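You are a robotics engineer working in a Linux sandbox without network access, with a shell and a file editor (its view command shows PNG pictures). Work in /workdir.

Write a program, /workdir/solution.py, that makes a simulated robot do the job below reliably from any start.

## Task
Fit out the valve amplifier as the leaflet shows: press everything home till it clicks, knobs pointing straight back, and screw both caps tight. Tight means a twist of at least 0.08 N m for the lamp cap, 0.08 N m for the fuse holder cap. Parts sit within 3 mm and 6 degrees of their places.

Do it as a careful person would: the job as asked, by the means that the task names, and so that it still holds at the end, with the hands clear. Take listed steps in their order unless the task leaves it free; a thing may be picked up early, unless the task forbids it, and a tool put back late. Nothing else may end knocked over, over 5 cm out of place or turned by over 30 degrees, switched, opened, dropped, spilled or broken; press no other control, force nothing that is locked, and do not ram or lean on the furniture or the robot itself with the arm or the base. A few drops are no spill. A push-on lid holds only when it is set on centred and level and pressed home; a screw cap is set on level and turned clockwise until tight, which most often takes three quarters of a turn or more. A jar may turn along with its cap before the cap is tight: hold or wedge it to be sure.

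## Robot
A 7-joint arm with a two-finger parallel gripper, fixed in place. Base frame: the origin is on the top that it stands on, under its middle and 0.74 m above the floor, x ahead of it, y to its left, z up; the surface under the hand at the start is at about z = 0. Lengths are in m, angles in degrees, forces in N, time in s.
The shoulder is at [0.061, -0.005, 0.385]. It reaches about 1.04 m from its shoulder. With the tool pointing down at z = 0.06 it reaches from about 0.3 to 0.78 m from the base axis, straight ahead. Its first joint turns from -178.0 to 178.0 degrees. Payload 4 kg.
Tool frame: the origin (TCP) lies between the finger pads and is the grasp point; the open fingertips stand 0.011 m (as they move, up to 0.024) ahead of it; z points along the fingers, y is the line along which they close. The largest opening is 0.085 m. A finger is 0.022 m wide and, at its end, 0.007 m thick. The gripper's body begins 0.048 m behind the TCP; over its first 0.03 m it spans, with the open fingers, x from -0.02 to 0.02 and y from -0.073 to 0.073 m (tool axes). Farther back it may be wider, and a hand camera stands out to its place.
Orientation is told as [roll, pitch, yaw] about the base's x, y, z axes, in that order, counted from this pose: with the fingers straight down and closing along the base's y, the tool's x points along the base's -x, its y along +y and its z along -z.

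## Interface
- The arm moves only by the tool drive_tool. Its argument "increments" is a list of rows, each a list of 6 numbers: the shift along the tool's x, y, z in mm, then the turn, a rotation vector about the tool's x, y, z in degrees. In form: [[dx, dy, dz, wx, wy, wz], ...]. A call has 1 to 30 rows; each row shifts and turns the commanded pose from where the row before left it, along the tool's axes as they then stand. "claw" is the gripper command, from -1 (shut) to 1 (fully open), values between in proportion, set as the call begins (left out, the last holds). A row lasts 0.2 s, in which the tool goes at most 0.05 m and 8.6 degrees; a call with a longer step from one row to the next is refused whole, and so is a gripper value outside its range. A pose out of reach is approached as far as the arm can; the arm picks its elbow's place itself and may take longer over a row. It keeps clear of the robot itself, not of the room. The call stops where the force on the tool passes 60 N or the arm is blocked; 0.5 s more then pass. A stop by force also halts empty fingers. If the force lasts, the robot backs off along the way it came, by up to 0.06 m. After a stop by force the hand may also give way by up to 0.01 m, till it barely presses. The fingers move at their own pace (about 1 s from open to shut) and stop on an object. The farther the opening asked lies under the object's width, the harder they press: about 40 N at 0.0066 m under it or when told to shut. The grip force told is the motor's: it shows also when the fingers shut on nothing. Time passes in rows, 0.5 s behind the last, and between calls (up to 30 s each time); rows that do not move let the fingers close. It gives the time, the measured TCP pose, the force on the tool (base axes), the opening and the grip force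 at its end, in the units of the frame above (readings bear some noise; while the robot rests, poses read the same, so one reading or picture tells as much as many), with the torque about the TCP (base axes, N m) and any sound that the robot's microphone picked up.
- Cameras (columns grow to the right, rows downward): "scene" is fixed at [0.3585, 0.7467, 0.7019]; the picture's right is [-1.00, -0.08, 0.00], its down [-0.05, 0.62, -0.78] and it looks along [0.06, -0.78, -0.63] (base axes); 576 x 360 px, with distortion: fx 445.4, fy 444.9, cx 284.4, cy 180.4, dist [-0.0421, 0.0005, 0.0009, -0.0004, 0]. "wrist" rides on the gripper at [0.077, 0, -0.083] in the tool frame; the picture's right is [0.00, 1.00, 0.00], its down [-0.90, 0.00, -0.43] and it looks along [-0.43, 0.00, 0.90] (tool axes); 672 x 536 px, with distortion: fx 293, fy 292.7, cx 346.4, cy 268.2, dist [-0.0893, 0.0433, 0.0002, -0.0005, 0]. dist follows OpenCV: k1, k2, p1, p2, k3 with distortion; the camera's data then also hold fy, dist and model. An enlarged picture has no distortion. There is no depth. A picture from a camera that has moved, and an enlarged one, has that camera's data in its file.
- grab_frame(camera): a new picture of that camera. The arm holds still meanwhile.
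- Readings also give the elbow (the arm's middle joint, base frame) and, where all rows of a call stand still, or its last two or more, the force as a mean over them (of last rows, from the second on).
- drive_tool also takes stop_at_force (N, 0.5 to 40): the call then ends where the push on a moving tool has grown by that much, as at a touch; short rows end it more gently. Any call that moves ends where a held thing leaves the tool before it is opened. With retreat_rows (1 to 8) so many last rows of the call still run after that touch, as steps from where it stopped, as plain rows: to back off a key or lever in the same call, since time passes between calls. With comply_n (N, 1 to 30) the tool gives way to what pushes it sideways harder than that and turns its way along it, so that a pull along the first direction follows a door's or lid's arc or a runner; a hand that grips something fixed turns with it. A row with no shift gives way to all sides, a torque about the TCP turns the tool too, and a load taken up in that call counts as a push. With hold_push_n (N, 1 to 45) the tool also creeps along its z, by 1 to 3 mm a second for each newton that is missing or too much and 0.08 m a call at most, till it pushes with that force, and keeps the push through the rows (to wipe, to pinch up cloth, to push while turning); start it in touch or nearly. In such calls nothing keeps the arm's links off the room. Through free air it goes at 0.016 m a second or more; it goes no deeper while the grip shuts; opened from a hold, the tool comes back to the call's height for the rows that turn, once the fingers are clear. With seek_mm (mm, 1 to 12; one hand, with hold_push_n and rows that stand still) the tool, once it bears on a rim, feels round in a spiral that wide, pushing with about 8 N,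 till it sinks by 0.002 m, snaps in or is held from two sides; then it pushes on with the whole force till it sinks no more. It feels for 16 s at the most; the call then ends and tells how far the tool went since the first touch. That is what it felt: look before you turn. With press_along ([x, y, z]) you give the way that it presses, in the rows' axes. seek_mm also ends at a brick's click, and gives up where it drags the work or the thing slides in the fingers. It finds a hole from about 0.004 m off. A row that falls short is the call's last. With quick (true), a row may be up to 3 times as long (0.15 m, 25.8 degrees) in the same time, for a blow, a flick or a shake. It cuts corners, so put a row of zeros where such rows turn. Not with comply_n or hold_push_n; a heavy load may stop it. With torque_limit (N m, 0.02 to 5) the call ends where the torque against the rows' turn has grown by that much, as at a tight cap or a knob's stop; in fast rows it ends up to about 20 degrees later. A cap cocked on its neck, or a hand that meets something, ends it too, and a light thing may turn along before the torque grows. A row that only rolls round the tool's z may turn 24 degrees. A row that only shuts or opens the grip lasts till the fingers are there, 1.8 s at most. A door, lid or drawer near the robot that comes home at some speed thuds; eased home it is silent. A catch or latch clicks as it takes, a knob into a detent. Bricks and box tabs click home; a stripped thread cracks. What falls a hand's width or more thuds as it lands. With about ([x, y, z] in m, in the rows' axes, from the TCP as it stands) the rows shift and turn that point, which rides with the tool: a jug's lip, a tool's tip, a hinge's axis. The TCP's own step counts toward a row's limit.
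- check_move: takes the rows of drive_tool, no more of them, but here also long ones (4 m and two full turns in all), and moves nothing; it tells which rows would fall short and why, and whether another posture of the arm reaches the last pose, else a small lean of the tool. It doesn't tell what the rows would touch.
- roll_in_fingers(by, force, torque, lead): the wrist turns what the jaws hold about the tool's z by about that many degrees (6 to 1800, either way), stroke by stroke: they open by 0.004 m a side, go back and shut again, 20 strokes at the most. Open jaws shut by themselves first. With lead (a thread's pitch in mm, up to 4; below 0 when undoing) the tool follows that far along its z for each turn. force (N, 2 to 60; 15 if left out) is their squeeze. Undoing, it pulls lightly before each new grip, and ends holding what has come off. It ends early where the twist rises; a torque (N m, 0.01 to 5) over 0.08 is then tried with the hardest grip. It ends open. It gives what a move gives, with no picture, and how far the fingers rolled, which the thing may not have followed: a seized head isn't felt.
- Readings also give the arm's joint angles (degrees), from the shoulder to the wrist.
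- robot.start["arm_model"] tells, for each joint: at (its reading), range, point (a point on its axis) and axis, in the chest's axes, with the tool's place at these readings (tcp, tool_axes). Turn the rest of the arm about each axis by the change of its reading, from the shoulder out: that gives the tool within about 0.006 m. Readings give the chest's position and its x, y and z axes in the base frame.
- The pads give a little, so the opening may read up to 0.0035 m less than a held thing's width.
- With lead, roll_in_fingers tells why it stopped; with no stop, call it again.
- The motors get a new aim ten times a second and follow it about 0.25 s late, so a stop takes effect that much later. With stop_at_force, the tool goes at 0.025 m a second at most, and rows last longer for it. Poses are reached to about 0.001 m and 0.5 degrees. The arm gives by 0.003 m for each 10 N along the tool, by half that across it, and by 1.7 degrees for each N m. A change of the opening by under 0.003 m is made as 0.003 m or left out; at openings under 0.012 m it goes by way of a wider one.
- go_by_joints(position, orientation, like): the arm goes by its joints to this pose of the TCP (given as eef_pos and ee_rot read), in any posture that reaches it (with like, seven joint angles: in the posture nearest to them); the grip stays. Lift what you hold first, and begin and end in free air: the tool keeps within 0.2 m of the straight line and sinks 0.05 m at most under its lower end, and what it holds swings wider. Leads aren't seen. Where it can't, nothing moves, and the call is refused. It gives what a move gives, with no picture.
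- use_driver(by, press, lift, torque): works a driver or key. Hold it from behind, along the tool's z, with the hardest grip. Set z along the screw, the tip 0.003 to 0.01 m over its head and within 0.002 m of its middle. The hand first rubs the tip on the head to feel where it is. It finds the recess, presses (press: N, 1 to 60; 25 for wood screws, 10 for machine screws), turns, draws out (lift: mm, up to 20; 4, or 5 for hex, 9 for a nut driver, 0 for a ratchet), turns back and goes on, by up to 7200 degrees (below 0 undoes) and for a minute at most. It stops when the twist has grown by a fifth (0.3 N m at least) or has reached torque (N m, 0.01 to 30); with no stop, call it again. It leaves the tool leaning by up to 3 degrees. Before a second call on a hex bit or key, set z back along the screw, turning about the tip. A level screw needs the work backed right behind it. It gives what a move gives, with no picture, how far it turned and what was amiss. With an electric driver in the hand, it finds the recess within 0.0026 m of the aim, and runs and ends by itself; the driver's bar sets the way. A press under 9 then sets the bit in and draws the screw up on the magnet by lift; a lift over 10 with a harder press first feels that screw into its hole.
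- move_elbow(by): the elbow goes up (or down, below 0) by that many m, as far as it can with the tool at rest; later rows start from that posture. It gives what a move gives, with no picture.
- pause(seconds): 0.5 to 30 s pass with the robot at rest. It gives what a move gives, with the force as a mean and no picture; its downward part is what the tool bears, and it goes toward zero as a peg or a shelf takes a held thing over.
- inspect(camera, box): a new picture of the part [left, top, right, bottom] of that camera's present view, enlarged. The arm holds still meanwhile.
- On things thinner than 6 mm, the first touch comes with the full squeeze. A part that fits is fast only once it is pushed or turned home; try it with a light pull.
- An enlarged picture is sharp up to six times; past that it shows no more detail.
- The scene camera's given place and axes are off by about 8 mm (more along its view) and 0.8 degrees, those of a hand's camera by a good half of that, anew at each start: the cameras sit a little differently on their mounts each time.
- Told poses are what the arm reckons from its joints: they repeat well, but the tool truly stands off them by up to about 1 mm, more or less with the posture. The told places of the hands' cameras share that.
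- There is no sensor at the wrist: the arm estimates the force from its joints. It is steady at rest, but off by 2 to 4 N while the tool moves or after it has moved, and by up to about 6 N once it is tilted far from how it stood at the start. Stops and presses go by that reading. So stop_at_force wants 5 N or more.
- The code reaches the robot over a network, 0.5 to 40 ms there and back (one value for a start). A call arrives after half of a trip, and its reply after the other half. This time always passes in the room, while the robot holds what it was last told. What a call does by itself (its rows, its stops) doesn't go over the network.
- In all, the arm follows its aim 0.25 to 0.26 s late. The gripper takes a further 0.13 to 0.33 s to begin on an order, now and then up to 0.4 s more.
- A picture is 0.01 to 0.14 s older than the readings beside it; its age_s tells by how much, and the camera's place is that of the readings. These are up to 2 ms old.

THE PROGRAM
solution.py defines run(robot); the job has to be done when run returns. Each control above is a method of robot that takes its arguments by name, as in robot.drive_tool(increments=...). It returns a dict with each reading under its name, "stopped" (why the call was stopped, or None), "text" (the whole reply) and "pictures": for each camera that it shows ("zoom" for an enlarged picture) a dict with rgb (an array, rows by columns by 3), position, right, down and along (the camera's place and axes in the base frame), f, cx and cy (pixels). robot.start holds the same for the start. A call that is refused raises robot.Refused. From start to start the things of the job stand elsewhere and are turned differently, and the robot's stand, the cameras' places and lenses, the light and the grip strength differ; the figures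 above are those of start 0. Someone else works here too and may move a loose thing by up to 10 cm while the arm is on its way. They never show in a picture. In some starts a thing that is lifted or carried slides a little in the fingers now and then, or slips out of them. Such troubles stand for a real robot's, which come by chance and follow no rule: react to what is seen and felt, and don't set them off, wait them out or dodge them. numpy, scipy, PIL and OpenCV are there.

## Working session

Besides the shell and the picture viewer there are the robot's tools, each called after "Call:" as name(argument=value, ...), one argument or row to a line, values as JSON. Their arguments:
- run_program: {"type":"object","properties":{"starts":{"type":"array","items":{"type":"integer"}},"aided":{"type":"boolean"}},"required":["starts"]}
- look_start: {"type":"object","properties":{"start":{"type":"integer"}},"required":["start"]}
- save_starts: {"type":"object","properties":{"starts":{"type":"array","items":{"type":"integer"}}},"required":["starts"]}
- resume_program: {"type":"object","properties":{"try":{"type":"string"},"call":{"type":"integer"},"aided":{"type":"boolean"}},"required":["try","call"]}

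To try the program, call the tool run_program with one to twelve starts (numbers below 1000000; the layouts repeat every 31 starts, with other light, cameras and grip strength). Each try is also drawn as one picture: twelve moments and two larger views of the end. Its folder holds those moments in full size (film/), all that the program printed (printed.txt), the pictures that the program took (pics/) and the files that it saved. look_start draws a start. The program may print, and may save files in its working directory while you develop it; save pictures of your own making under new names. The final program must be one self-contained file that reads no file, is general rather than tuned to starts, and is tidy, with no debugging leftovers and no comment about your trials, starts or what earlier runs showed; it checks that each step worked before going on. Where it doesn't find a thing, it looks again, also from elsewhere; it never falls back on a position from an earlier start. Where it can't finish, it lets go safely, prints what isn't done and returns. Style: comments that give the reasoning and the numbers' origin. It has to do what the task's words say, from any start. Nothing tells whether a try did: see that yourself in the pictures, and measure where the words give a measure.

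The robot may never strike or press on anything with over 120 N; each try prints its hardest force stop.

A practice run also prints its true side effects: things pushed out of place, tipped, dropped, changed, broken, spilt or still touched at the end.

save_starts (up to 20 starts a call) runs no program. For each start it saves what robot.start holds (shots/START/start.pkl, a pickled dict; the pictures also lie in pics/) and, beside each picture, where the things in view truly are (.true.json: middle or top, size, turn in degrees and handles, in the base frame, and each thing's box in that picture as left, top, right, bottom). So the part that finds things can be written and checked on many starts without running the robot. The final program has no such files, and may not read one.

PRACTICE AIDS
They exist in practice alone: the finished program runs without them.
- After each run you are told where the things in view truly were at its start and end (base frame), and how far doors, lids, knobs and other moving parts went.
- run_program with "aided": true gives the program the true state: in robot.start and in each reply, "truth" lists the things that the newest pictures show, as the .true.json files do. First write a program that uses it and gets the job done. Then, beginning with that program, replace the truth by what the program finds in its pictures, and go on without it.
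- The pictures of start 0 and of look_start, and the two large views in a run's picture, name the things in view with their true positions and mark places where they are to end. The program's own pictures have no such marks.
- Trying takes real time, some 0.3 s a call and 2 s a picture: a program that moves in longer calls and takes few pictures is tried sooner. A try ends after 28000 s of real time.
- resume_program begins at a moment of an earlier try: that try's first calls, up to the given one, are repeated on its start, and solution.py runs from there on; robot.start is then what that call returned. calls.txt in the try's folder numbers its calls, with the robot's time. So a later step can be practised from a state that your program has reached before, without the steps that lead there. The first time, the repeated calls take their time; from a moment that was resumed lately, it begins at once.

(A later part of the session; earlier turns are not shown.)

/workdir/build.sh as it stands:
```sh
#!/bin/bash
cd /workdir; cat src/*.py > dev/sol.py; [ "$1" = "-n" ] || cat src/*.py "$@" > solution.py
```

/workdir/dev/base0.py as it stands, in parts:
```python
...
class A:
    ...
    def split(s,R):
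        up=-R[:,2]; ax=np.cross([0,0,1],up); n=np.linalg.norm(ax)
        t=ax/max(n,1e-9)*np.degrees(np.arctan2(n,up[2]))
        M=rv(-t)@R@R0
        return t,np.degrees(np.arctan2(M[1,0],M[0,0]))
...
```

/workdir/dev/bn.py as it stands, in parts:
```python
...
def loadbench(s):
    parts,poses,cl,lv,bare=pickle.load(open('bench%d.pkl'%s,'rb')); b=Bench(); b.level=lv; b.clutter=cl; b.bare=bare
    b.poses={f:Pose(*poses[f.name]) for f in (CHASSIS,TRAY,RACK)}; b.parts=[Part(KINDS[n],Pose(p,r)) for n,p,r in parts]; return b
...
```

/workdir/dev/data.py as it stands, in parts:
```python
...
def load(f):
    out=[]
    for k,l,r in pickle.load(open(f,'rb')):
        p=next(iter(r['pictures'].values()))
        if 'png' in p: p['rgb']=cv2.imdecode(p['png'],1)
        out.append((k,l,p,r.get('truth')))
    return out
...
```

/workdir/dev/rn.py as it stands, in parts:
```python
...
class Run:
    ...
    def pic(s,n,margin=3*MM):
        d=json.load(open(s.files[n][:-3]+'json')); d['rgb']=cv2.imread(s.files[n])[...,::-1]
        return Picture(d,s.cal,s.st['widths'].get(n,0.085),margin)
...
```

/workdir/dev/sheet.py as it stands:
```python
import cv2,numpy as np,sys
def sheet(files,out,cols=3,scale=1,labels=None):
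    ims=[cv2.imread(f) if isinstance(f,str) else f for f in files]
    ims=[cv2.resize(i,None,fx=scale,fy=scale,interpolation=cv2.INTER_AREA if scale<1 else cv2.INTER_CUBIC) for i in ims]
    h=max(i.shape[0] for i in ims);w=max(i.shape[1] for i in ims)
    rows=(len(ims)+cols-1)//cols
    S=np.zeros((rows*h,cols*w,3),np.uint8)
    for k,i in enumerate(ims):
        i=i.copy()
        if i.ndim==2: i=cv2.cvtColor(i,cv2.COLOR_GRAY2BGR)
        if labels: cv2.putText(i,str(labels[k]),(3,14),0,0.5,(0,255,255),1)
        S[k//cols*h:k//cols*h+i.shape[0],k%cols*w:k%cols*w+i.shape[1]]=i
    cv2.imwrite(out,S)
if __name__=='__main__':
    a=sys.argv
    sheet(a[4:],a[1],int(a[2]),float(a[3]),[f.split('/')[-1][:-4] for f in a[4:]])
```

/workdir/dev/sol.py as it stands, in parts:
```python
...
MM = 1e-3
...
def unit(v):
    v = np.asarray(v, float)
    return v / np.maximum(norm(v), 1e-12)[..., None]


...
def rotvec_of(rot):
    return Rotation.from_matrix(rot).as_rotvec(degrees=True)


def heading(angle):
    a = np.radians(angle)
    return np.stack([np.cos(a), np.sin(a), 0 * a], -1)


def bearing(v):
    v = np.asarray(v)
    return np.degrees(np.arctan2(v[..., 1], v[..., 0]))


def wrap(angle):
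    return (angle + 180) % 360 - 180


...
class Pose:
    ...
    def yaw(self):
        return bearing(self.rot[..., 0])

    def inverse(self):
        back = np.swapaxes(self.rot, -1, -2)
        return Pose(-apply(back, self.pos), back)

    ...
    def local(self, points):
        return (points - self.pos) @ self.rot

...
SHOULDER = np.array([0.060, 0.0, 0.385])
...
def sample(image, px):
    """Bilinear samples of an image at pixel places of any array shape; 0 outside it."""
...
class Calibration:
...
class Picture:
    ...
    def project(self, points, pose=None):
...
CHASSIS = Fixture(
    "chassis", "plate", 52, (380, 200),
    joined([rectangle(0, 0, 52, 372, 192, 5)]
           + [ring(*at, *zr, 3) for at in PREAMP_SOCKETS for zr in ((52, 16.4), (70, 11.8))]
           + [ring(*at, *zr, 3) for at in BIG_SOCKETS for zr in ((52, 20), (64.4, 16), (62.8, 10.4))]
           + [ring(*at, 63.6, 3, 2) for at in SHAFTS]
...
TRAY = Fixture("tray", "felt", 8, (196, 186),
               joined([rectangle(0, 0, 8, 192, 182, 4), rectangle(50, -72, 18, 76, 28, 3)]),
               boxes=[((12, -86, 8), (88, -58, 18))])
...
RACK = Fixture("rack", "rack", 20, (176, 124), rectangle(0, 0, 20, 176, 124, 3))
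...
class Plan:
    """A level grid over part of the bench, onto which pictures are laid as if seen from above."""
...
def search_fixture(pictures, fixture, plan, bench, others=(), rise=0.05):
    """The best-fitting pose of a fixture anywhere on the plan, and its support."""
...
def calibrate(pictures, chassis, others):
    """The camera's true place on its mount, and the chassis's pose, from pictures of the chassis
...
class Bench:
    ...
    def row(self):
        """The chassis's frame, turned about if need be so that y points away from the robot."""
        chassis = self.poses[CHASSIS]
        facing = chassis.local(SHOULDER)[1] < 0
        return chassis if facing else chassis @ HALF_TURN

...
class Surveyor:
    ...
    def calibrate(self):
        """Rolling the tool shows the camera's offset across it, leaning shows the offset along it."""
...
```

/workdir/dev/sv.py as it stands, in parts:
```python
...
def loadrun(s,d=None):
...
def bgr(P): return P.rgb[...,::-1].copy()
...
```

```bash
cd /workdir; ./build.sh -n; python3 dev/rn.py 3 0.75 18:29 48 57 73 76 668 679; sed -n 155,166p runs/018_start29/ev.txt | cut -c1-200; sed -n '/^58 /,/^77 /p' runs/018_start29/log.txt | cut -c1-140
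```

```text
663 t939 == seat 15 shield
663 t939 PLAN shield (521 69 14) LY-92/90 c10.3 a22 h24 tilt68 -> seat cpu2
668 t952  glance shield 11/39 d (-2.2 -0.7 -0.0) a6.6 z14.8   FAIL
668 t952 TROUBLE the shield is not where it was
679 t968 study (521.8 69.0) missing {}
679 t968 PLAN None cpu3
679 t968 PLAN None cpu0
679 t968 TROUBLE no shield is within the fingers' reach
679 t968 PLAN None cpu3
679 t968 PLAN None cpu0
679 t968 TROUBLE no shield is within the fingers' reach
679 t968 PLAN None cpu3
58 inspect
   # located tray (280.7 -114.5 0.4) -90.0
   # study (280.7 -109.4) missing {'shield': 2}
59 drive incre=18 t 83.5 [391.7, 68.6, 157.3] [-23, -5, -33] F [-1.2, -0.5, -0.4] Tz 0.18 w 85.3 0 q [16, 40, -14, 111, 30, 53, 94]  
60 pause secon=0.5 t 84.5 [391.6, 68.8, 157.3] [-23, -5, -33] F [-0.3, -0.9, -0.2] Tz 0.09 w 85.3 0 q [16, 40, -14, 111, 30, 53, 94]  
61 inspect
62 drive incre=8 t 86.9 [336.3, 45.2, 160.9] [-20, -7, 12] F [1.0, -1.1, 0.9] Tz 0.0 w 85.3 0 q [24, 29, -12, 140, 66, 30, 94]  
63 pause secon=0.5 t 87.9 [336.6, 45.1, 160.7] [-20, -7, 12] F [1.1, -1.0, 1.0] Tz 0.0 w 85.3 0 q [24, 29, -12, 140, 66, 30, 94]  
64 inspect
65 drive incre=20 t 92.5 [379.5, -106.5, 217.0] [-13, 7, -121] F [-1.1, -0.2, 0.1] Tz -0.07 w 85.3 0 q [-28, 28, -4, 112, -8, 52, 90]  
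66 pause secon=0.5 t 93.5 [379.1, -106.3, 216.7] [-13, 7, -121] F [-1.1, -0.1, 0.2] Tz -0.06 w 85.3 0 q [-28, 28, -4, 112, -8, 52, 90]  
67 inspect
68 drive incre=8 t 95.7 [361.6, -23.5, 224.4] [8, 0, -74] F [-1.4, -1.8, 0.5] Tz 0.1 w 85.3 0 q [-22, 14, -17, 134, 3, 26, 109]  
69 pause secon=0.5 t 96.7 [361.9, -23.9, 224.3] [8, 0, -74] F [-1.0, -1.9, 0.7] Tz 0.13 w 85.3 0 q [-22, 14, -17, 134, 3, 26, 109]  
70 inspect
71 drive incre=8 t 98.9 [402.2, -7.3, 213.1] [-6, 8, -121] F [-0.8, -1.7, 0.6] Tz -0.04 w 85.3 0 q [-15, 24, -6, 121, -12, 39, 78]  
72 pause secon=0.5 t 99.9 [402.1, -7.3, 213.3] [-6, 8, -121] F [-0.9, -1.8, 0.7] Tz -0.04 w 85.3 0 q [-15, 23, -7, 121, -12, 39, 78]  
73 inspect
   # examine shield (384 0 14) LY-2/90 73/90 ok T(0.6 1.2 0.2)/90
74 drive incre=4 t 101.6 [420.5, -1.5, 207.3] [7, 14, -134] F [-1.2, -0.7, 0.3] Tz 0.01 w 85.3 0 q [-11, 19, -6, 133, -18, 15, 68]  
75 pause secon=0.5 t 102.6 [420.5, -1.3, 207.2] [7, 14, -134] F [-1.2, -0.7, 0.2] Tz 0.01 w 85.3 0 q [-11, 19, -6, 133, -18, 15, 68]  
76 inspect
   # examine shield (521 69 14) LY-92/90 60/99 ok 
   # == seat 0 knob
   # PLAN knob (298 -108 16) up0 c1.2 a8 h10 tilt8 -> seat cpu0
77 drive incre=1 claw=-0.25 t 105.2 [420.5, -1.3, 207.2] [7, 14, -134] F [-1.2, -0.6, 0.1] Tz 0.01 w 31.9 0 q [-11, 19, -6, 133, -18, 15, 68
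```

View /workdir/view/a.png

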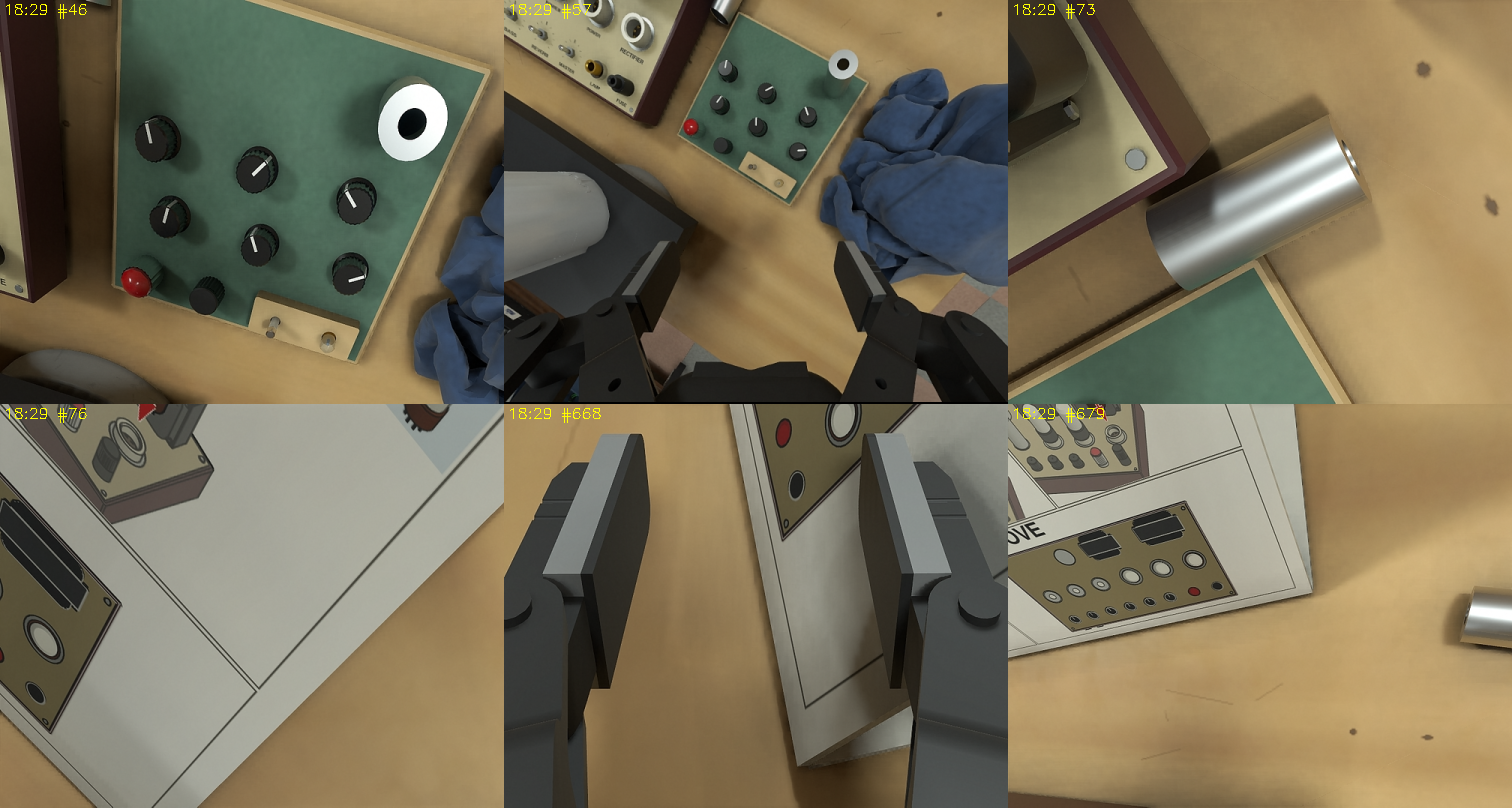

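```bash
cd /workdir/dev; cat > c1.py <<'E'
from rn import *
for r in sys.argv[1:]:
    R=Run(r); R.cal=Calibration(); calls=sorted(R.files)
    ev=[l for l in open(R.d+'ev.txt') if 'calib' in l][0]; n=int(ev.split()[0])
    P=[R.pic(c) for c in calls if c<=n]
    T=[t for t in R.st['truths'][calls[0]] if 'chassis' in t['name']]
    print(r,len(P),T and (T[0]['centre'],T[0].get('turn')))
    side=15; middle=SHOULDER*[1,1,0]+0.3*heading(side)
    t=time.time()
    pose,s=search_fixture(P[:1],CHASSIS,Plan(middle,0.45,3*MM),0.0)
    print('  first',(pose.pos*1e3).round(1),round(float(pose.yaw),1),round(s,2))
    e,p,s=calibrate(P[-6:],pose,[])
    print('  cal',(e.pos*1e3).round(1),rotvec_of(e.rot).round(2),(p.pos*1e3).round(1),round(float(p.yaw),2),round(s,2),'%.1fs'%(time.time()-t))
E
python3 c1.py 18:0 18:5 18:9 18:29 17:29
```

```text
18:0 7 ([0.356, -0.034, 0.057], None)
  first [358.6 -32.9  -0. ] -135.3 0.65
  cal [-2.9  2.  -4.2] [ 0.56 -0.11 -0.66] [355.5 -32.8   0.6] -134.98 0.73 1.7s
18:5 7 ([0.284, 0.126, 0.057], None)
  first [279.4 128.2  -0. ] 88.3 0.56
  cal [ 3.5  5.1 -6.2] [ 0.03  0.17 -0.09] [283.1 125.5  -0.3] 88.54 0.74 1.7s
18:9 7 ([0.284, 0.147, 0.057], None)
  first [279.3 147.5   0. ] -93.2 0.55
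  cal [ 1.7 -1.5  9.4] [-0.05  0.12  0.12] [2.845e+02 1.470e+02 1.000e-01] -93.4 0.79 1.8s
18:29 7 ([0.28, 0.21, 0.057], None)
  first [275.6 209.7   0. ] -89.9 0.77
  cal [3.6 0.8 0.5] [0.26 0.1  0.15] [280.4 210.6   0. ] -90.0 0.82 1.7sTraceback (most recent call last):
  File "/workdir/dev/c1.py", line 6, in <module>
    T=[t for t in R.st['truths'][calls[0]] if 'chassis' in t['name']]
                  ~~~~^^^^^^^^^^
KeyError: 'truths'
```

```bash
cd /workdir; sed -n '/^580 /,/^663 /p' runs/018_start29/log.txt | sed 's/ q \[[^]]*\]//' | cut -c1-175
```

```text
580 inspect
   #  glance shield 93/63 d (-0.3 0.3 -0.1) a0.0 z7.7  T(0.4 0.8 -0.3)/0 
581 drive incre=11 stop_=7.0 t 796.3 [350.7, -176.8, 63.8] [0, 0, -150] F [-1.4, 0.3, 1.0] Tz 0.07 w 41.6 0  
582 drive incre=2 stop_=7.0 t 797.2 [351.3, -178.3, 57.0] [0, 0, -150] F [0.5, 0.3, 1.7] Tz 0.11 w 41.6 0  
583 drive incre=2 stop_=7.0 t 798.1 [351.3, -178.1, 51.4] [0, 0, -150] F [-1.3, 1.3, 1.0] Tz 0.01 w 41.6 0  
584 drive incre=1 claw=-1.0 t 799.4 [351.3, -178.1, 51.4] [0, 0, -150] F [-1.7, 0.2, 1.3] Tz 0.14 w 28.8 39  
   #  grip w28.8/29.0 f39 off (-0.1 0.2 0.2)
585 drive incre=5 t 800.9 [351.0, -177.7, 70.9] [0, 0, -150] F [-0.3, 0.4, -0.7] Tz 0.02 w 28.8 39  
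586 drive incre=22 t 806.0 [278.8, 363.1, 222.2] [0, 0, -105] F [-0.9, 0.4, -0.7] Tz 0.09 w 28.8 39  
587 drive incre=2 t 806.9 [278.5, 363.9, 165.7] [0, 0, -105] F [-0.4, -0.6, 0.6] Tz 0.16 w 28.8 39  
588 inspect
   #  held 89/33 d (-0.2 -0.1 -0.5) a0.2   T(-0.1 -0.3 -0.5)/0
589 grab_frame
   #  refit s0.79 (0.2 0.1 0.0) 0.09
590 drive incre=2 t 807.9 [278.6, 363.2, 159.3] [0, 0, -105] F [-2.6, -0.4, 2.6] Tz 0.04 w 28.8 38  
591 drive incre=2 t 808.9 [279.5, 363.4, 155.7] [0, 0, -105] F [-0.8, 0.0, 1.1] Tz 0.1 w 28.8 39  
592 drive incre=17 stop_=7.0 t 812.8 [279.1, 364.0, 113.0] [0, 0, -105] F [-2.8, 0.5, 1.1] Tz 0.12 w 28.8 38  stopped in row 17: the force on the tool changed by as much as wa
593 inspect
   #  held 95/45 d (-0.0 -0.4 -0.3) a0.8   T(-0.2 -0.1 0.0)/1
594 drive incre=12 t 815.8 [279.1, 363.3, 160.1] [0, 0, -105] F [-1.2, 0.6, -0.1] Tz 0.04 w 28.8 39  
595 drive incre=2 t 816.7 [278.9, 364.4, 155.2] [0, 0, -105] F [-0.9, -0.4, 1.9] Tz 0.08 w 28.8 39  
596 drive incre=17 stop_=7.0 t 820.7 [278.6, 363.9, 112.5] [0, 0, -105] F [-0.8, -0.5, 1.2] Tz 0.16 w 28.8 39  stopped in row 17: the force on the tool changed by as much as w
597 inspect
   #  held 92/52 d (-0.2 -0.9 -0.5) a2.7  TAKEN T(0.5 0.3 -0.7)/3
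598 drive incre=13 t 824.0 [279.0, 363.3, 161.3] [0, 3, -105] F [0.4, 0.5, 1.8] Tz 0.14 w 28.8 39  
599 drive incre=2 t 824.9 [278.2, 361.8, 155.8] [0, 3, -105] F [-1.8, 0.6, 0.5] Tz 0.15 w 28.8 39  
600 drive incre=2 hold_=10 seek_=3 t 835.8 [278.9, 361.4, 97.4] [-1, 4, -105] F [-1.3, 0.2, 1.7] Tz -0.05 w 28.8 39  stopped in row 2: it sank and bears again, or is held from
   # STOP stopped in row 2: it sank and bears again, or is held from two sides; the commanded pose is now the measured o
601 drive incre=4 hold_=16 t 837.1 [279.0, 361.9, 97.1] [0, 3, -104] F [-3.2, -3.6, 16.1] Tz 0.04 w 28.8 38  
602 drive incre=3 hold_=3 t 838.2 [279.0, 361.7, 97.4] [0, 4, -105] F [-1.4, -1.0, 3.2] Tz 0.07 w 28.8 39  
   #  inserted foot (0.3 -0.3 52.5) clicks 0
603 drive incre=1 claw=-0.04 t 839.4 [278.9, 361.7, 97.1] [0, 4, -105] F [-0.8, -0.9, 0.9] Tz -0.02 w 41.6 0  
604 drive incre=8 t 841.5 [279.9, 361.5, 170.5] [0, 4, -105] F [-1.7, -0.1, 0.2] Tz 0.07 w 41.6 0  
605 inspect
   #  glance shield 53/79 d (0.1 -0.4 -0.1) a0.6 z62.5  T(0.4 -0.1 8.5)/0 
606 drive incre=1 claw=-1.0 t 843.1 [280.0, 361.6, 170.8] [0, 4, -105] F [-1.8, -0.2, 0.9] Tz 0.14 w 0.0 30  
607 drive incre=15 t 846.7 [277.8, 359.6, 178.5] [0, 0, 0] F [-1.0, 1.2, 1.6] Tz 0.04 w 0.0 29  
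608 go_by  t 849.2 [278.0, 358.7, 179.0] [0, 0, 0] F [-0.5, 0.7, 1.5] Tz 0.14 w 0.0 30  
609 drive incre=3 stop_=7.0 t 850.4 [277.4, 358.8, 165.0] [0, 0, 0] F [-1.0, -0.1, 0.6] Tz 0.02 w 0.0 30  
610 drive incre=2 stop_=7.0 t 851.3 [277.5, 359.9, 157.9] [0, 0, 0] F [-0.8, -0.4, 3.0] Tz 0.15 w 0.0 30  
611 drive incre=2 stop_=7.0 t 852.2 [277.7, 358.2, 152.9] [0, 0, 0] F [0.5, -0.7, 1.8] Tz 0.22 w 0.0 30  
612 drive incre=5 stop_=7.0 t 853.7 [277.9, 359.2, 144.7] [0, 0, 0] F [-1.4, 0.7, 0.6] Tz 0.03 w 0.0 30  
613 drive incre=4 hold_=20 t 855.0 [277.7, 361.8, 138.3] [0, 0, 0] F [-2.8, -0.3, 17.6] Tz 0.18 w 0.0 29  
614 drive incre=4 hold_=32 t 856.3 [277.2, 360.9, 137.6] [0, 0, 0] F [-5.3, -4.7, 32.2] Tz 0.07 w 0.0 29 snap 
615 drive incre=3 hold_=3 t 857.5 [277.3, 359.9, 137.9] [0, 0, 0] F [-0.8, -0.5, 2.9] Tz 0.02 w 0.0 29  
616 drive incre=6 t 859.2 [278.3, 358.8, 192.6] [0, 0, 0] F [-0.2, 0.1, 0.3] Tz -0.02 w 0.0 30  
   #  top press True
617 inspect
   #  glance shield 96/94 d (0.5 -0.0 -2.1) a0.4 z52.5  T(0.8 0.5 0.5)/0 
   # == seat 14 shield
   # PLAN shield (384 0 14) LY-2/90 c9.4 a90 h48 tilt15 -> lay cpu4
618 drive incre=1 claw=-0.04 t 864.7 [278.3, 358.7, 192.2] [0, 0, 0] F [0.0, 0.3, 1.8] Tz 0.05 w 40.7 0  
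619 drive incre=14 t 868.2 [402.4, -17.8, 164.2] [15, 0, -2] F [-1.5, -0.3, 1.7] Tz -0.06 w 40.7 0  
620 drive incre=3 t 869.4 [400.0, -17.4, 74.4] [15, 0, -2] F [-2.1, 0.5, 1.2] Tz -0.03 w 40.7 0  
621 inspect
   #  glance shield 91/69 d (-0.1 0.5 -0.0) a0.1 z14.0  T(0.5 1.6 0.2)/90 
622 drive incre=7 stop_=7.0 t 871.3 [400.4, -10.7, 45.3] [15, 0, -2] F [-1.3, 0.7, 1.2] Tz 0.01 w 40.7 0  
623 drive incre=2 stop_=7.0 t 872.2 [400.0, -8.0, 37.8] [15, 0, -2] F [-1.2, -0.8, 1.0] Tz 0.03 w 40.7 0  
624 drive incre=2 stop_=7.0 t 873.2 [401.2, -7.3, 34.3] [15, 0, -2] F [-2.3, 0.4, -0.3] Tz 0.05 w 40.7 0  
625 drive incre=1 claw=-1.0 t 874.5 [401.1, -7.3, 34.3] [15, 0, -2] F [-2.3, 0.5, -0.2] Tz 0.05 w 27.5 39  
   #  grip w27.5/29.0 f39 off (-0.5 -0.1 -0.9)
626 drive incre=5 t 876.0 [401.0, -7.0, 54.4] [15, 0, -2] F [0.0, -0.2, -0.7] Tz 0.07 w 27.5 39  
627 drive incre=30 t 880.3 [429.1, -59.0, 232.4] [6, -10, 59] F [-2.1, -0.6, 1.6] Tz 0.07 w 27.5 39  
628 drive incre=15 t 881.0 [427.6, -58.3, 232.6] [6, -10, 60] F [-0.4, 1.0, 1.3] Tz 0.08 w 27.5 38  
629 drive incre=1 t 881.9 [428.3, -58.4, 257.1] [6, -10, 59] F [-0.6, -1.2, 0.6] Tz 0.01 w 27.5 39  
630 go_by  t 890.4 [479.8, -288.3, 258.2] [0, 0, -90] F [-2.2, 0.8, 0.2] Tz 0.13 w 27.5 39  
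631 drive incre=7 t 892.4 [479.0, -287.8, 60.2] [0, 0, -90] F [-1.1, -0.6, 0.7] Tz 0.13 w 27.5 38  
632 inspect
   #  held 93/61 d (-0.0 -0.7 -0.9) a0.4   T(0.6 0.6 -1.3)/90
633 drive incre=4 stop_=7.0 t 893.7 [479.5, -288.9, 41.3] [0, 0, -90] F [-0.6, -0.5, 0.9] Tz 0.09 w 27.5 39  
634 drive incre=6 stop_=7.0 t 895.7 [479.2, -288.3, 34.7] [0, 0, -90] F [-1.1, 0.1, 3.1] Tz 0.08 w 27.5 38  stopped in row 6: the force on the tool changed by as much as was a
635 drive incre=1 claw=-0.04 t 896.8 [479.2, -288.3, 34.6] [0, 0, -90] F [-1.1, -0.3, 2.5] Tz 0.08 w 40.7 0  
636 drive incre=5 t 898.3 [479.3, -288.5, 74.0] [0, 0, -90] F [-1.5, -0.5, 1.3] Tz 0.04 w 40.7 0  
637 inspect
   #  glance shield 88/75 d (-0.4 -0.2 -0.2) a0.1 z13.7  T(0.6 0.7 -0.2)/90 
   # PLAN shield (479 -270 13) LY-90/90 c2.1 a37 h36 tilt53 -> seat cpu1
638 drive incre=1 claw=-0.04 t 899.7 [479.3, -288.5, 73.9] [0, 0, -90] F [-1.4, -0.5, 1.3] Tz 0.03 w 40.7 0  
639 drive incre=12 t 902.7 [478.1, -294.9, 158.2] [0, 53, -90] F [-2.0, -0.5, 1.5] Tz -0.31 w 40.7 0  
640 drive incre=3 t 903.8 [479.6, -294.6, 68.7] [0, 53, -90] F [-2.6, 0.6, 2.0] Tz -0.27 w 40.7 0  
641 inspect
   #  glance shield 88/85 d (0.7 -0.3 -0.1) a0.1 z13.6  T(1.2 0.4 -0.3)/90 
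642 drive incre=6 stop_=7.0 t 905.5 [479.2, -295.5, 40.0] [-1, 53, -91] F [-1.5, -0.4, 2.4] Tz -0.19 w 40.7 0  
643 drive incre=2 stop_=7.0 t 906.5 [479.2, -296.0, 33.5] [0, 53, -90] F [-2.9, -0.8, 2.0] Tz -0.23 w 40.7 0  
644 drive incre=2 stop_=7.0 t 907.4 [479.7, -294.8, 27.9] [0, 53, -90] F [-2.2, -1.8, 3.0] Tz -0.21 w 40.7 0  
645 drive incre=1 claw=-1.0 t 908.7 [479.8, -294.9, 27.9] [0, 53, -90] F [-2.0, -2.0, 3.4] Tz -0.2 w 27.9 39  
   #  grip w27.9/29.0 f39 off (-0.0 0.4 0.5)
646 drive incre=4 t 910.0 [480.1, -295.2, 48.1] [0, 53, -90] F [-1.7, 0.2, -0.5] Tz -0.23 w 27.9 38  
647 drive incre=30 t 917.2 [319.6, 299.2, 346.7] [-6, -37, -160] F [0.3, 0.5, -0.4] Tz 0.03 w 27.9 39  
648 drive incre=1 t 917.9 [292.4, 310.1, 346.1] [0, -37, -165] F [-1.0, 0.8, 1.3] Tz 0.13 w 27.9 39  
649 drive incre=6 t 919.6 [291.0, 308.5, 176.2] [0, -37, -165] F [0.8, 0.9, 1.2] Tz 0.11 w 27.9 39  
650 inspect
   #  held 95/80 d (-0.4 -0.1 -0.2) a0.2   T(-0.3 0.4 0.2)/0
651 grab_frame
   #  refit s0.71 (0.4 -0.3 0.0) 0.02
652 drive incre=2 t 920.7 [291.6, 307.7, 171.9] [0, -37, -165] F [0.1, 0.3, 0.1] Tz -0.01 w 27.9 39  
653 drive incre=2 t 921.6 [291.2, 308.4, 165.8] [0, -37, -164] F [-0.6, 1.4, -1.1] Tz 0.19 w 27.9 39  
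654 drive incre=17 stop_=7.0 t 925.5 [293.2, 309.1, 124.9] [0, -37, -165] F [0.0, 0.2, 0.3] Tz 0.06 w 27.9 38  stopped in row 17: the force on the tool changed by as much as w
655 inspect
   #  held 91/52 d (-0.6 0.1 -0.5) a0.2   T(-0.3 1.1 -0.4)/0
656 drive incre=12 t 928.5 [291.2, 308.1, 171.5] [0, -37, -165] F [0.3, 1.3, -0.7] Tz 0.09 w 27.9 39  
657 drive incre=2 t 929.4 [292.2, 308.7, 165.9] [0, -37, -165] F [0.3, 0.3, -1.2] Tz 0.03 w 27.9 39  
658 drive incre=17 stop_=7.0 t 933.3 [291.7, 308.9, 117.0] [0, -37, -164] F [-0.5, -0.2, 1.6] Tz -0.03 w 27.9 39  
659 drive incre=4 hold_=16 t 934.6 [291.9, 308.9, 107.4] [0, -37, -164] F [-0.8, -2.9, 16.2] Tz -0.04 w 27.9 39 snap 
660 drive incre=3 hold_=3 t 935.7 [291.8, 308.8, 107.5] [0, -37, -165] F [-0.1, -0.3, 3.4] Tz -0.01 w 27.9 39  
   #  inserted foot (-0.3 0.3 52.3) clicks 1
661 drive incre=1 claw=-0.13 t 936.9 [291.6, 308.6, 106.9] [0, -37, -164] F [-0.9, 0.2, 0.1] Tz 0.05 w 36.7 0  
662 drive incre=6 t 938.6 [291.6, 308.4, 157.7] [0, -37, -165] F [0.0, 0.9, 1.3] Tz 0.01 w 36.7 0  
663 inspect
```

```bash
cd /workdir; python3 - <<'E'
import json,glob,numpy as np
for s in range(31):
    A={}
    for f in sorted(glob.glob(f'shots/{s}/pics/*.true.json')):
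        d=json.load(open(f))
        T=d if isinstance(d,list) else d.get('things',d)
        for t in T: A[(t['name'],tuple(t['centre']))]=t
    if s==0: print([ (t) for t in A.values() if 'leaflet' in t['name'] or 'chassis' in t['name']]); print(set(t['name'] for t in A.values()))
    c=[t for t in A.values() if 'chassis' in t['name']][0]
    y=np.radians(c['yaw']); 
    if s==5: y+=np.pi
    R=np.array([[np.cos(y),-np.sin(y)],[np.sin(y),np.cos(y)]])
    loc=lambda t:((np.array(t['centre'])-c['centre'])[:2]@R*1e3).round().astype(int).tolist()
    L=[t for t in A.values() if 'leaflet' in t['name']]
    print(s,c['yaw'],[(loc(t),round((t['yaw']-np.degrees(y)+180)%360-180)) for t in L],[(t['name'].split()[0][:4]+t['name'].split()[-1][:2],*loc(t)) for t in A.values() if t['tilt']>30 and 'leaflet' not in t['name']])
E
```

```text
[{'name': 'amplifier chassis', 'centre': [0.356, -0.034, 0.057], 'size': [0.38, 0.2, 0.114], 'yaw': -135.0, 'tilt': 0, 'foot_top_z': [0.0, 0.114], 'box': [-32, -33, 286, 262]}]
{'amplifier knob', 'amplifier chassis', 'rectifier valve', 'valve shield', 'power valve', 'preamp valve'}
0 -135.0 [] [('preava', -345, -81), ('valvsh', 348, 74), ('valvsh', 411, 84)]
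1 -90.0 [] [('valvsh', 318, 154), ('preava', -387, -86), ('preava', -294, -94)]
2 -88.0 [] [('valvsh', 234, 68), ('preava', -309, -74)]
3 -92.0 [] [('valvsh', 316, 88), ('valvsh', 377, 105)]
4 -136.0 [] [('preava', -239, -100)]
5 89.0 [] [('preava', -400, -44), ('valvsh', 287, 81)]
6 -91.0 [] [('valvsh', 219, 71), ('preava', -277, -102), ('valvsh', 281, 83), ('valvsh', 415, 80)]
7 -89.0 [] [('preava', -385, -89), ('valvsh', 218, 100), ('valvsh', 341, 78), ('valvsh', 422, 89)]
8 -96.0 [] [('valvsh', 275, 99), ('preava', -287, -128), ('valvsh', 399, 167)]
9 -93.0 [] [('preava', -364, -110), ('valvsh', 375, 108), ('rectva', -262, 60)]
10 -137.0 [] [('valvsh', 386, 109)]
11 -87.0 [] [('preava', -398, -89), ('preava', -296, -77)]
12 -91.0 [] [('preava', -279, -90), ('valvsh', 248, 94), ('preava', -316, -123), ('valvsh', 444, 245)]
13 -90.0 [] [('valvsh', 255, 90), ('preava', -209, -35), ('valvsh', 370, 81)]
14 -90.0 [] [('preava', -360, -88), ('valvsh', 224, 98), ('preava', -213, -73), ('preava', -419, -24), ('valvsh', 427, 207)]
15 -89.0 [] [('valvsh', 248, 80)]
16 -90.0 [] [('valvsh', 234, 106), ('preava', -208, -76)]
17 -134.0 [] [('valvsh', 262, 123), ('preava', -282, -83), ('valvsh', 323, 92), ('preava', -355, -81), ('valvsh', 409, 66)]
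18 -130.0 [] [('valvsh', 206, 70), ('valvsh', 392, 71)]
19 -134.0 [([-19, 269], 2)] [('valvsh', 340, 188), ('preava', -275, 95)]
20 -90.0 [] [('valvsh', 242, 87), ('preava', -274, -105)]
21 -90.0 [] [('valvsh', 222, 65), ('valvsh', 311, 95), ('preava', -220, -85)]
22 -91.0 [] [('preava', -367, -98), ('valvsh', 282, 83), ('valvsh', 365, 240)]
23 -90.0 [] [('preava', -275, -103)]
24 -89.0 [] [('valvsh', 321, 62), ('preava', -265, -96), ('valvsh', 332, 198)]
25 -138.0 [] [('valvsh', 223, 59), ('valvsh', 356, 90), ('preava', -317, -110), ('valvsh', 420, 98)]
26 -90.0 [] [('preava', -408, -112), ('valvsh', 317, 88), ('preava', -219, -84), ('valvsh', 384, 61), ('poweva', -422, 26), ('rectva', -240, 70)]
27 -135.0 [] [('preava', -410, -83), ('valvsh', 260, 144), ('preava', -420, -25), ('valvsh', 344, 103), ('valvsh', 404, 168)]
28 -90.0 [] [('valvsh', 264, 89), ('preava', -207, -54)]
29 -90.0 [] [('valvsh', 293, 230)]
30 -133.0 [] [('preava', -428, -66), ('preava', -279, -79), ('valvsh', 403, 69)]
```

```bash
cd /workdir/dev; ls; cat bn.py sv.py; cat p1.py
```

```text
ba.pkl
ba.py
ba2.py
base0.py
bench0.pkl
bench10.pkl
bench13.pkl
bench16.pkl
bench17.pkl
bench19.pkl
bench22.pkl
bench25.pkl
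bench26.pkl
bench28.pkl
bench5.pkl
bench9.pkl
bn.py
c1.py
d1.py
d2.py
data.py
dev.py
e1.py
e2.py
e3.py
e4.py
e5.py
exp.py
h1.py
h2.py
h3.py
p1.py
plate.py
prof.py
rect.py
rn.py
sheet.py
sol.py
sv.py
t.py
tools.py
views29.py
from sv import *
KINDS={k.name:k for k in (KNOB,FUSE,BULB,FUSE_CAP,LAMP_CAP,PREAMP,SHIELD,POWER,RECTIFIER)}
def loadbench(s):
    parts,poses,cl,lv,bare=pickle.load(open('bench%d.pkl'%s,'rb')); b=Bench(); b.level=lv; b.clutter=cl; b.bare=bare
    b.poses={f:Pose(*poses[f.name]) for f in (CHASSIS,TRAY,RACK)}; b.parts=[Part(KINDS[n],Pose(p,r)) for n,p,r in parts]; return b
def topview(b,res=0.002):
    x,y=np.meshgrid(np.arange(0.8,-0.1,-res),np.arange(0.8,-0.65,-res),indexing='ij'); im=np.zeros(x.shape+(3,),np.uint8)
    for z,v in ((6,70),(19,130),(35,200)):
        p=np.dstack([x,y,0*x+b.level+z*MM]); im[distance_to(b.clutter,p)<0]=(v,0,0)
    for z,v in ((4,50),(13,110),(30,160),(60,255)):
        p=np.dstack([x,y,0*x+b.level+z*MM]); im[distance_to(b.things()+ROBOT_STAND,p)<0]=(0,v,v)
    return im
if __name__=='__main__': sheet([topview(loadbench(s)) for s in RUNS],'../view/a.png',4,0.65,list(RUNS))
from sol import *
import pickle,glob,time,os
from sheet import sheet
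RUNS={0:'015',10:'015',13:'015',16:'015',17:'015',19:'015',25:'015',28:'015',5:'016',9:'016',22:'016',26:'016'}
def loadrun(s,d=None):
    d=d or '../runs/%s_start%d/'%(RUNS[s],s)
    st=pickle.load(open(d+'state.pkl','rb')); err=Calibration(Pose(*st['err']))
    bench=Bench()
    for f in (CHASSIS,TRAY,RACK): bench.poses[f]=Pose(*st['poses'][f.name])
    bench.level=bench.poses[CHASSIS].pos[2]
    raw=pickle.load(open(d+'pics.pkl','rb'))
    def pic(i):
        tag,key,w,p,tr=raw[i]; p=dict(p); p['rgb']=cv2.imdecode(p['png'],1)
        P=Picture(p,err,w); P.tag=tag; P.key=key; P.truth=tr; return P
    err.plate_rgb=tuple(st['plate']) if 'plate' in st else tuple(plate(bench,pic))
    return bench,raw,pic
def bgr(P): return P.rgb[...,::-1].copy()
def dots(im,P,pts,col=(0,0,255),r=10):
    for u,v in P.project(pts): cv2.circle(im,(int(u*16),int(v*16)),r,col,-1,cv2.LINE_AA,4)
    return im
def med(P,pts):
    px=P.project(pts); ok=P.shows(px)
    return np.median(sample(P.rgb,px[ok]),0) if ok.sum()>30 else None
def gridpts(pose,xs,ys,z):
    x,y=grid(xs,ys); return pose.place(np.c_[x,y,0*x+z]*MM)
def plate(b,pic): return np.median([med(pic(i),gridpts(b.poses[CHASSIS],np.arange(-180,180,5),np.arange(-90,40,5),52)) for i in range(1,7)],0)
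from bn import *
import sys
SE=[(KNOB,xy,55) for xy in SHAFTS]+[(FUSE,FUSE_HOLDER,52),(BULB,LAMP_HOLDER,52),(FUSE_CAP,FUSE_HOLDER,70),(LAMP_CAP,LAMP_HOLDER,60)]+[(PREAMP,xy,53) for xy in PREAMP_SOCKETS]+[(SHIELD,xy,54) for xy in PREAMP_SOCKETS]+[(k,xy,53.3) for k,xy in zip((POWER,POWER,RECTIFIER),BIG_SOCKETS)]
def desc(T,part):
    if T is None: return 'NONE'
    tip=T.grip.place([0,0,tip_reach(T.width)])/MM
    return 'c%.1f a%d h%d w%d'%(T.cost,angle_between(T.grip.axis,-UP),tip[2],T.width*1e3)
if __name__=='__main__':
  t=time.time(); print([(k.name,len(side_grips(k).cost)) for k in KINDS.values()],time.time()-t)
  for s in map(int,sys.argv[1:]):
    b=loadbench(s); pl=Planner(b); out=[]; t0=time.time()
    for k,xy,z in SE:
        part=min([p for p in b.parts if p.kind is k and not p.fitted],key=lambda p:p.lying); t=time.time()
        goal=b.place(CHASSIS,xy,z)@Pose(rot=about(UP,90.))
        goals=[Goal(goal,keyed=k is KNOB)]+([Goal(goal.shifted(UP*6*MM),1)] if k in(BULB,FUSE) else [])
        T=pl.plan(part,goals,side_grips(k)); o='%s%s %s'%(k.name[:2]+k.name[-1],'*' if part.lying else '',desc(T,part))
        if part.lying or T is None:
            fp=pl.free_places(part)
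            o+=' [up %s]'%desc(pl.plan(part,[Goal(Pose(p)) for p in fp],side_grips(k)),part)
            if T is None:
                lg=[Goal(b.lay_down(k,fp[0],y)) for y in (0,90,180,270)]
                o+=' [lay %s][end %s]'%(desc(pl.plan(part,lg,side_grips(k)),part),desc(pl.plan(part,lg,end_grips(k)),part) if len(end_grips(k).cost) else '-')
        if part.lying or T is None or T.cost>3: out.append(o+' t%.0f'%(time.time()-t))
        part.pose=goal; part.fitted=True
    print(s,'T%.0f'%(time.time()-t0),' | '.join(out),flush=True)
```

```bash
cd /workdir/dev; cat > n1.py <<'E'
from bn import *
import sys
ims=[];lab=[]
for s,kn in [(28,'preamp valve'),(26,'preamp valve'),(5,'preamp valve'),(13,'preamp valve'),(0,'bulb'),(10,'bulb'),(28,'bulb'),(25,'bulb')]:
    b=loadbench(s); _,raw,pic=loadrun(s); row=b.row()
    L=[p for p in b.parts if p.kind.name==kn and p.lying]
    p=min(L,key=lambda p:abs(row.local(p.middle)[0])) if s!=5 else L[0]
    best=None
    for i in range(len(raw)):
        d=raw[i][3]; c=np.array(d['position']); loc=(p.middle-c)@np.array([d['right'],d['down'],d['along']]).T
        u=loc[:2]/loc[2]*d['f']+[d['cx'],d['cy']]
        if loc[2]>0 and (u>60).all() and u[0]<612 and u[1]<476:
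            sc=d['f']/loc[2]*unit(c-p.middle)[2]**6
            if best is None or sc>best[0]: best=(sc,i)
    P=pic(best[1]); x,y=np.meshgrid(np.arange(-80,80,0.42),np.arange(80,-80,-0.42))
    pts=p.middle+np.dstack([x,y,0*x])@row.rot.T*MM
    ims.append(sample(bgr(P),P.project(pts))); m=row.local(p.middle)*1e3
    rk=row.inverse()@b.poses[RACK if kn!='bulb' else TRAY]
    lab.append('%d (%d %d %d) yaw %d'%(s,*m,wrap(bearing(p.pose.axis)-row.yaw))); print(lab[-1],(rk.pos*1e3).round(),rk.yaw.round(),'base',(p.middle*1e3).round())
sheet(ims,'../view/a.png',4,1,lab)
E
python3 n1.py
```

```text
28 (-206 -55 10) yaw -104 [-311.  -11.   -0.] -0.0 base [225. 417.  13.]
26 (-219 -84 9) yaw -160 [-312.  -10.   -0.] 0.0 base [196. 430.  10.]
5 (-400 -48 10) yaw -101 [-296.  -22.    0.] 1.0 base [245. 527.  10.]
13 (-208 -34 10) yaw 90 [-317.  -17.   -0.] 3.0 base [247. 368.  10.]
0 (235 98 4) yaw -109 [342.   2.   0.] 0.0 base [ 261. -270.    7.]
10 (224 113 5) yaw 10 [334.  23.   0.] 2.0 base [ 257. -271.    5.]
28 (440 15 5) yaw -84 [324.   0.   0.] -0.0 base [ 293. -230.    7.]
25 (427 56 12) yaw 91 [334.  14.  -0.] 3.0 base [ 149. -303.   13.]
```

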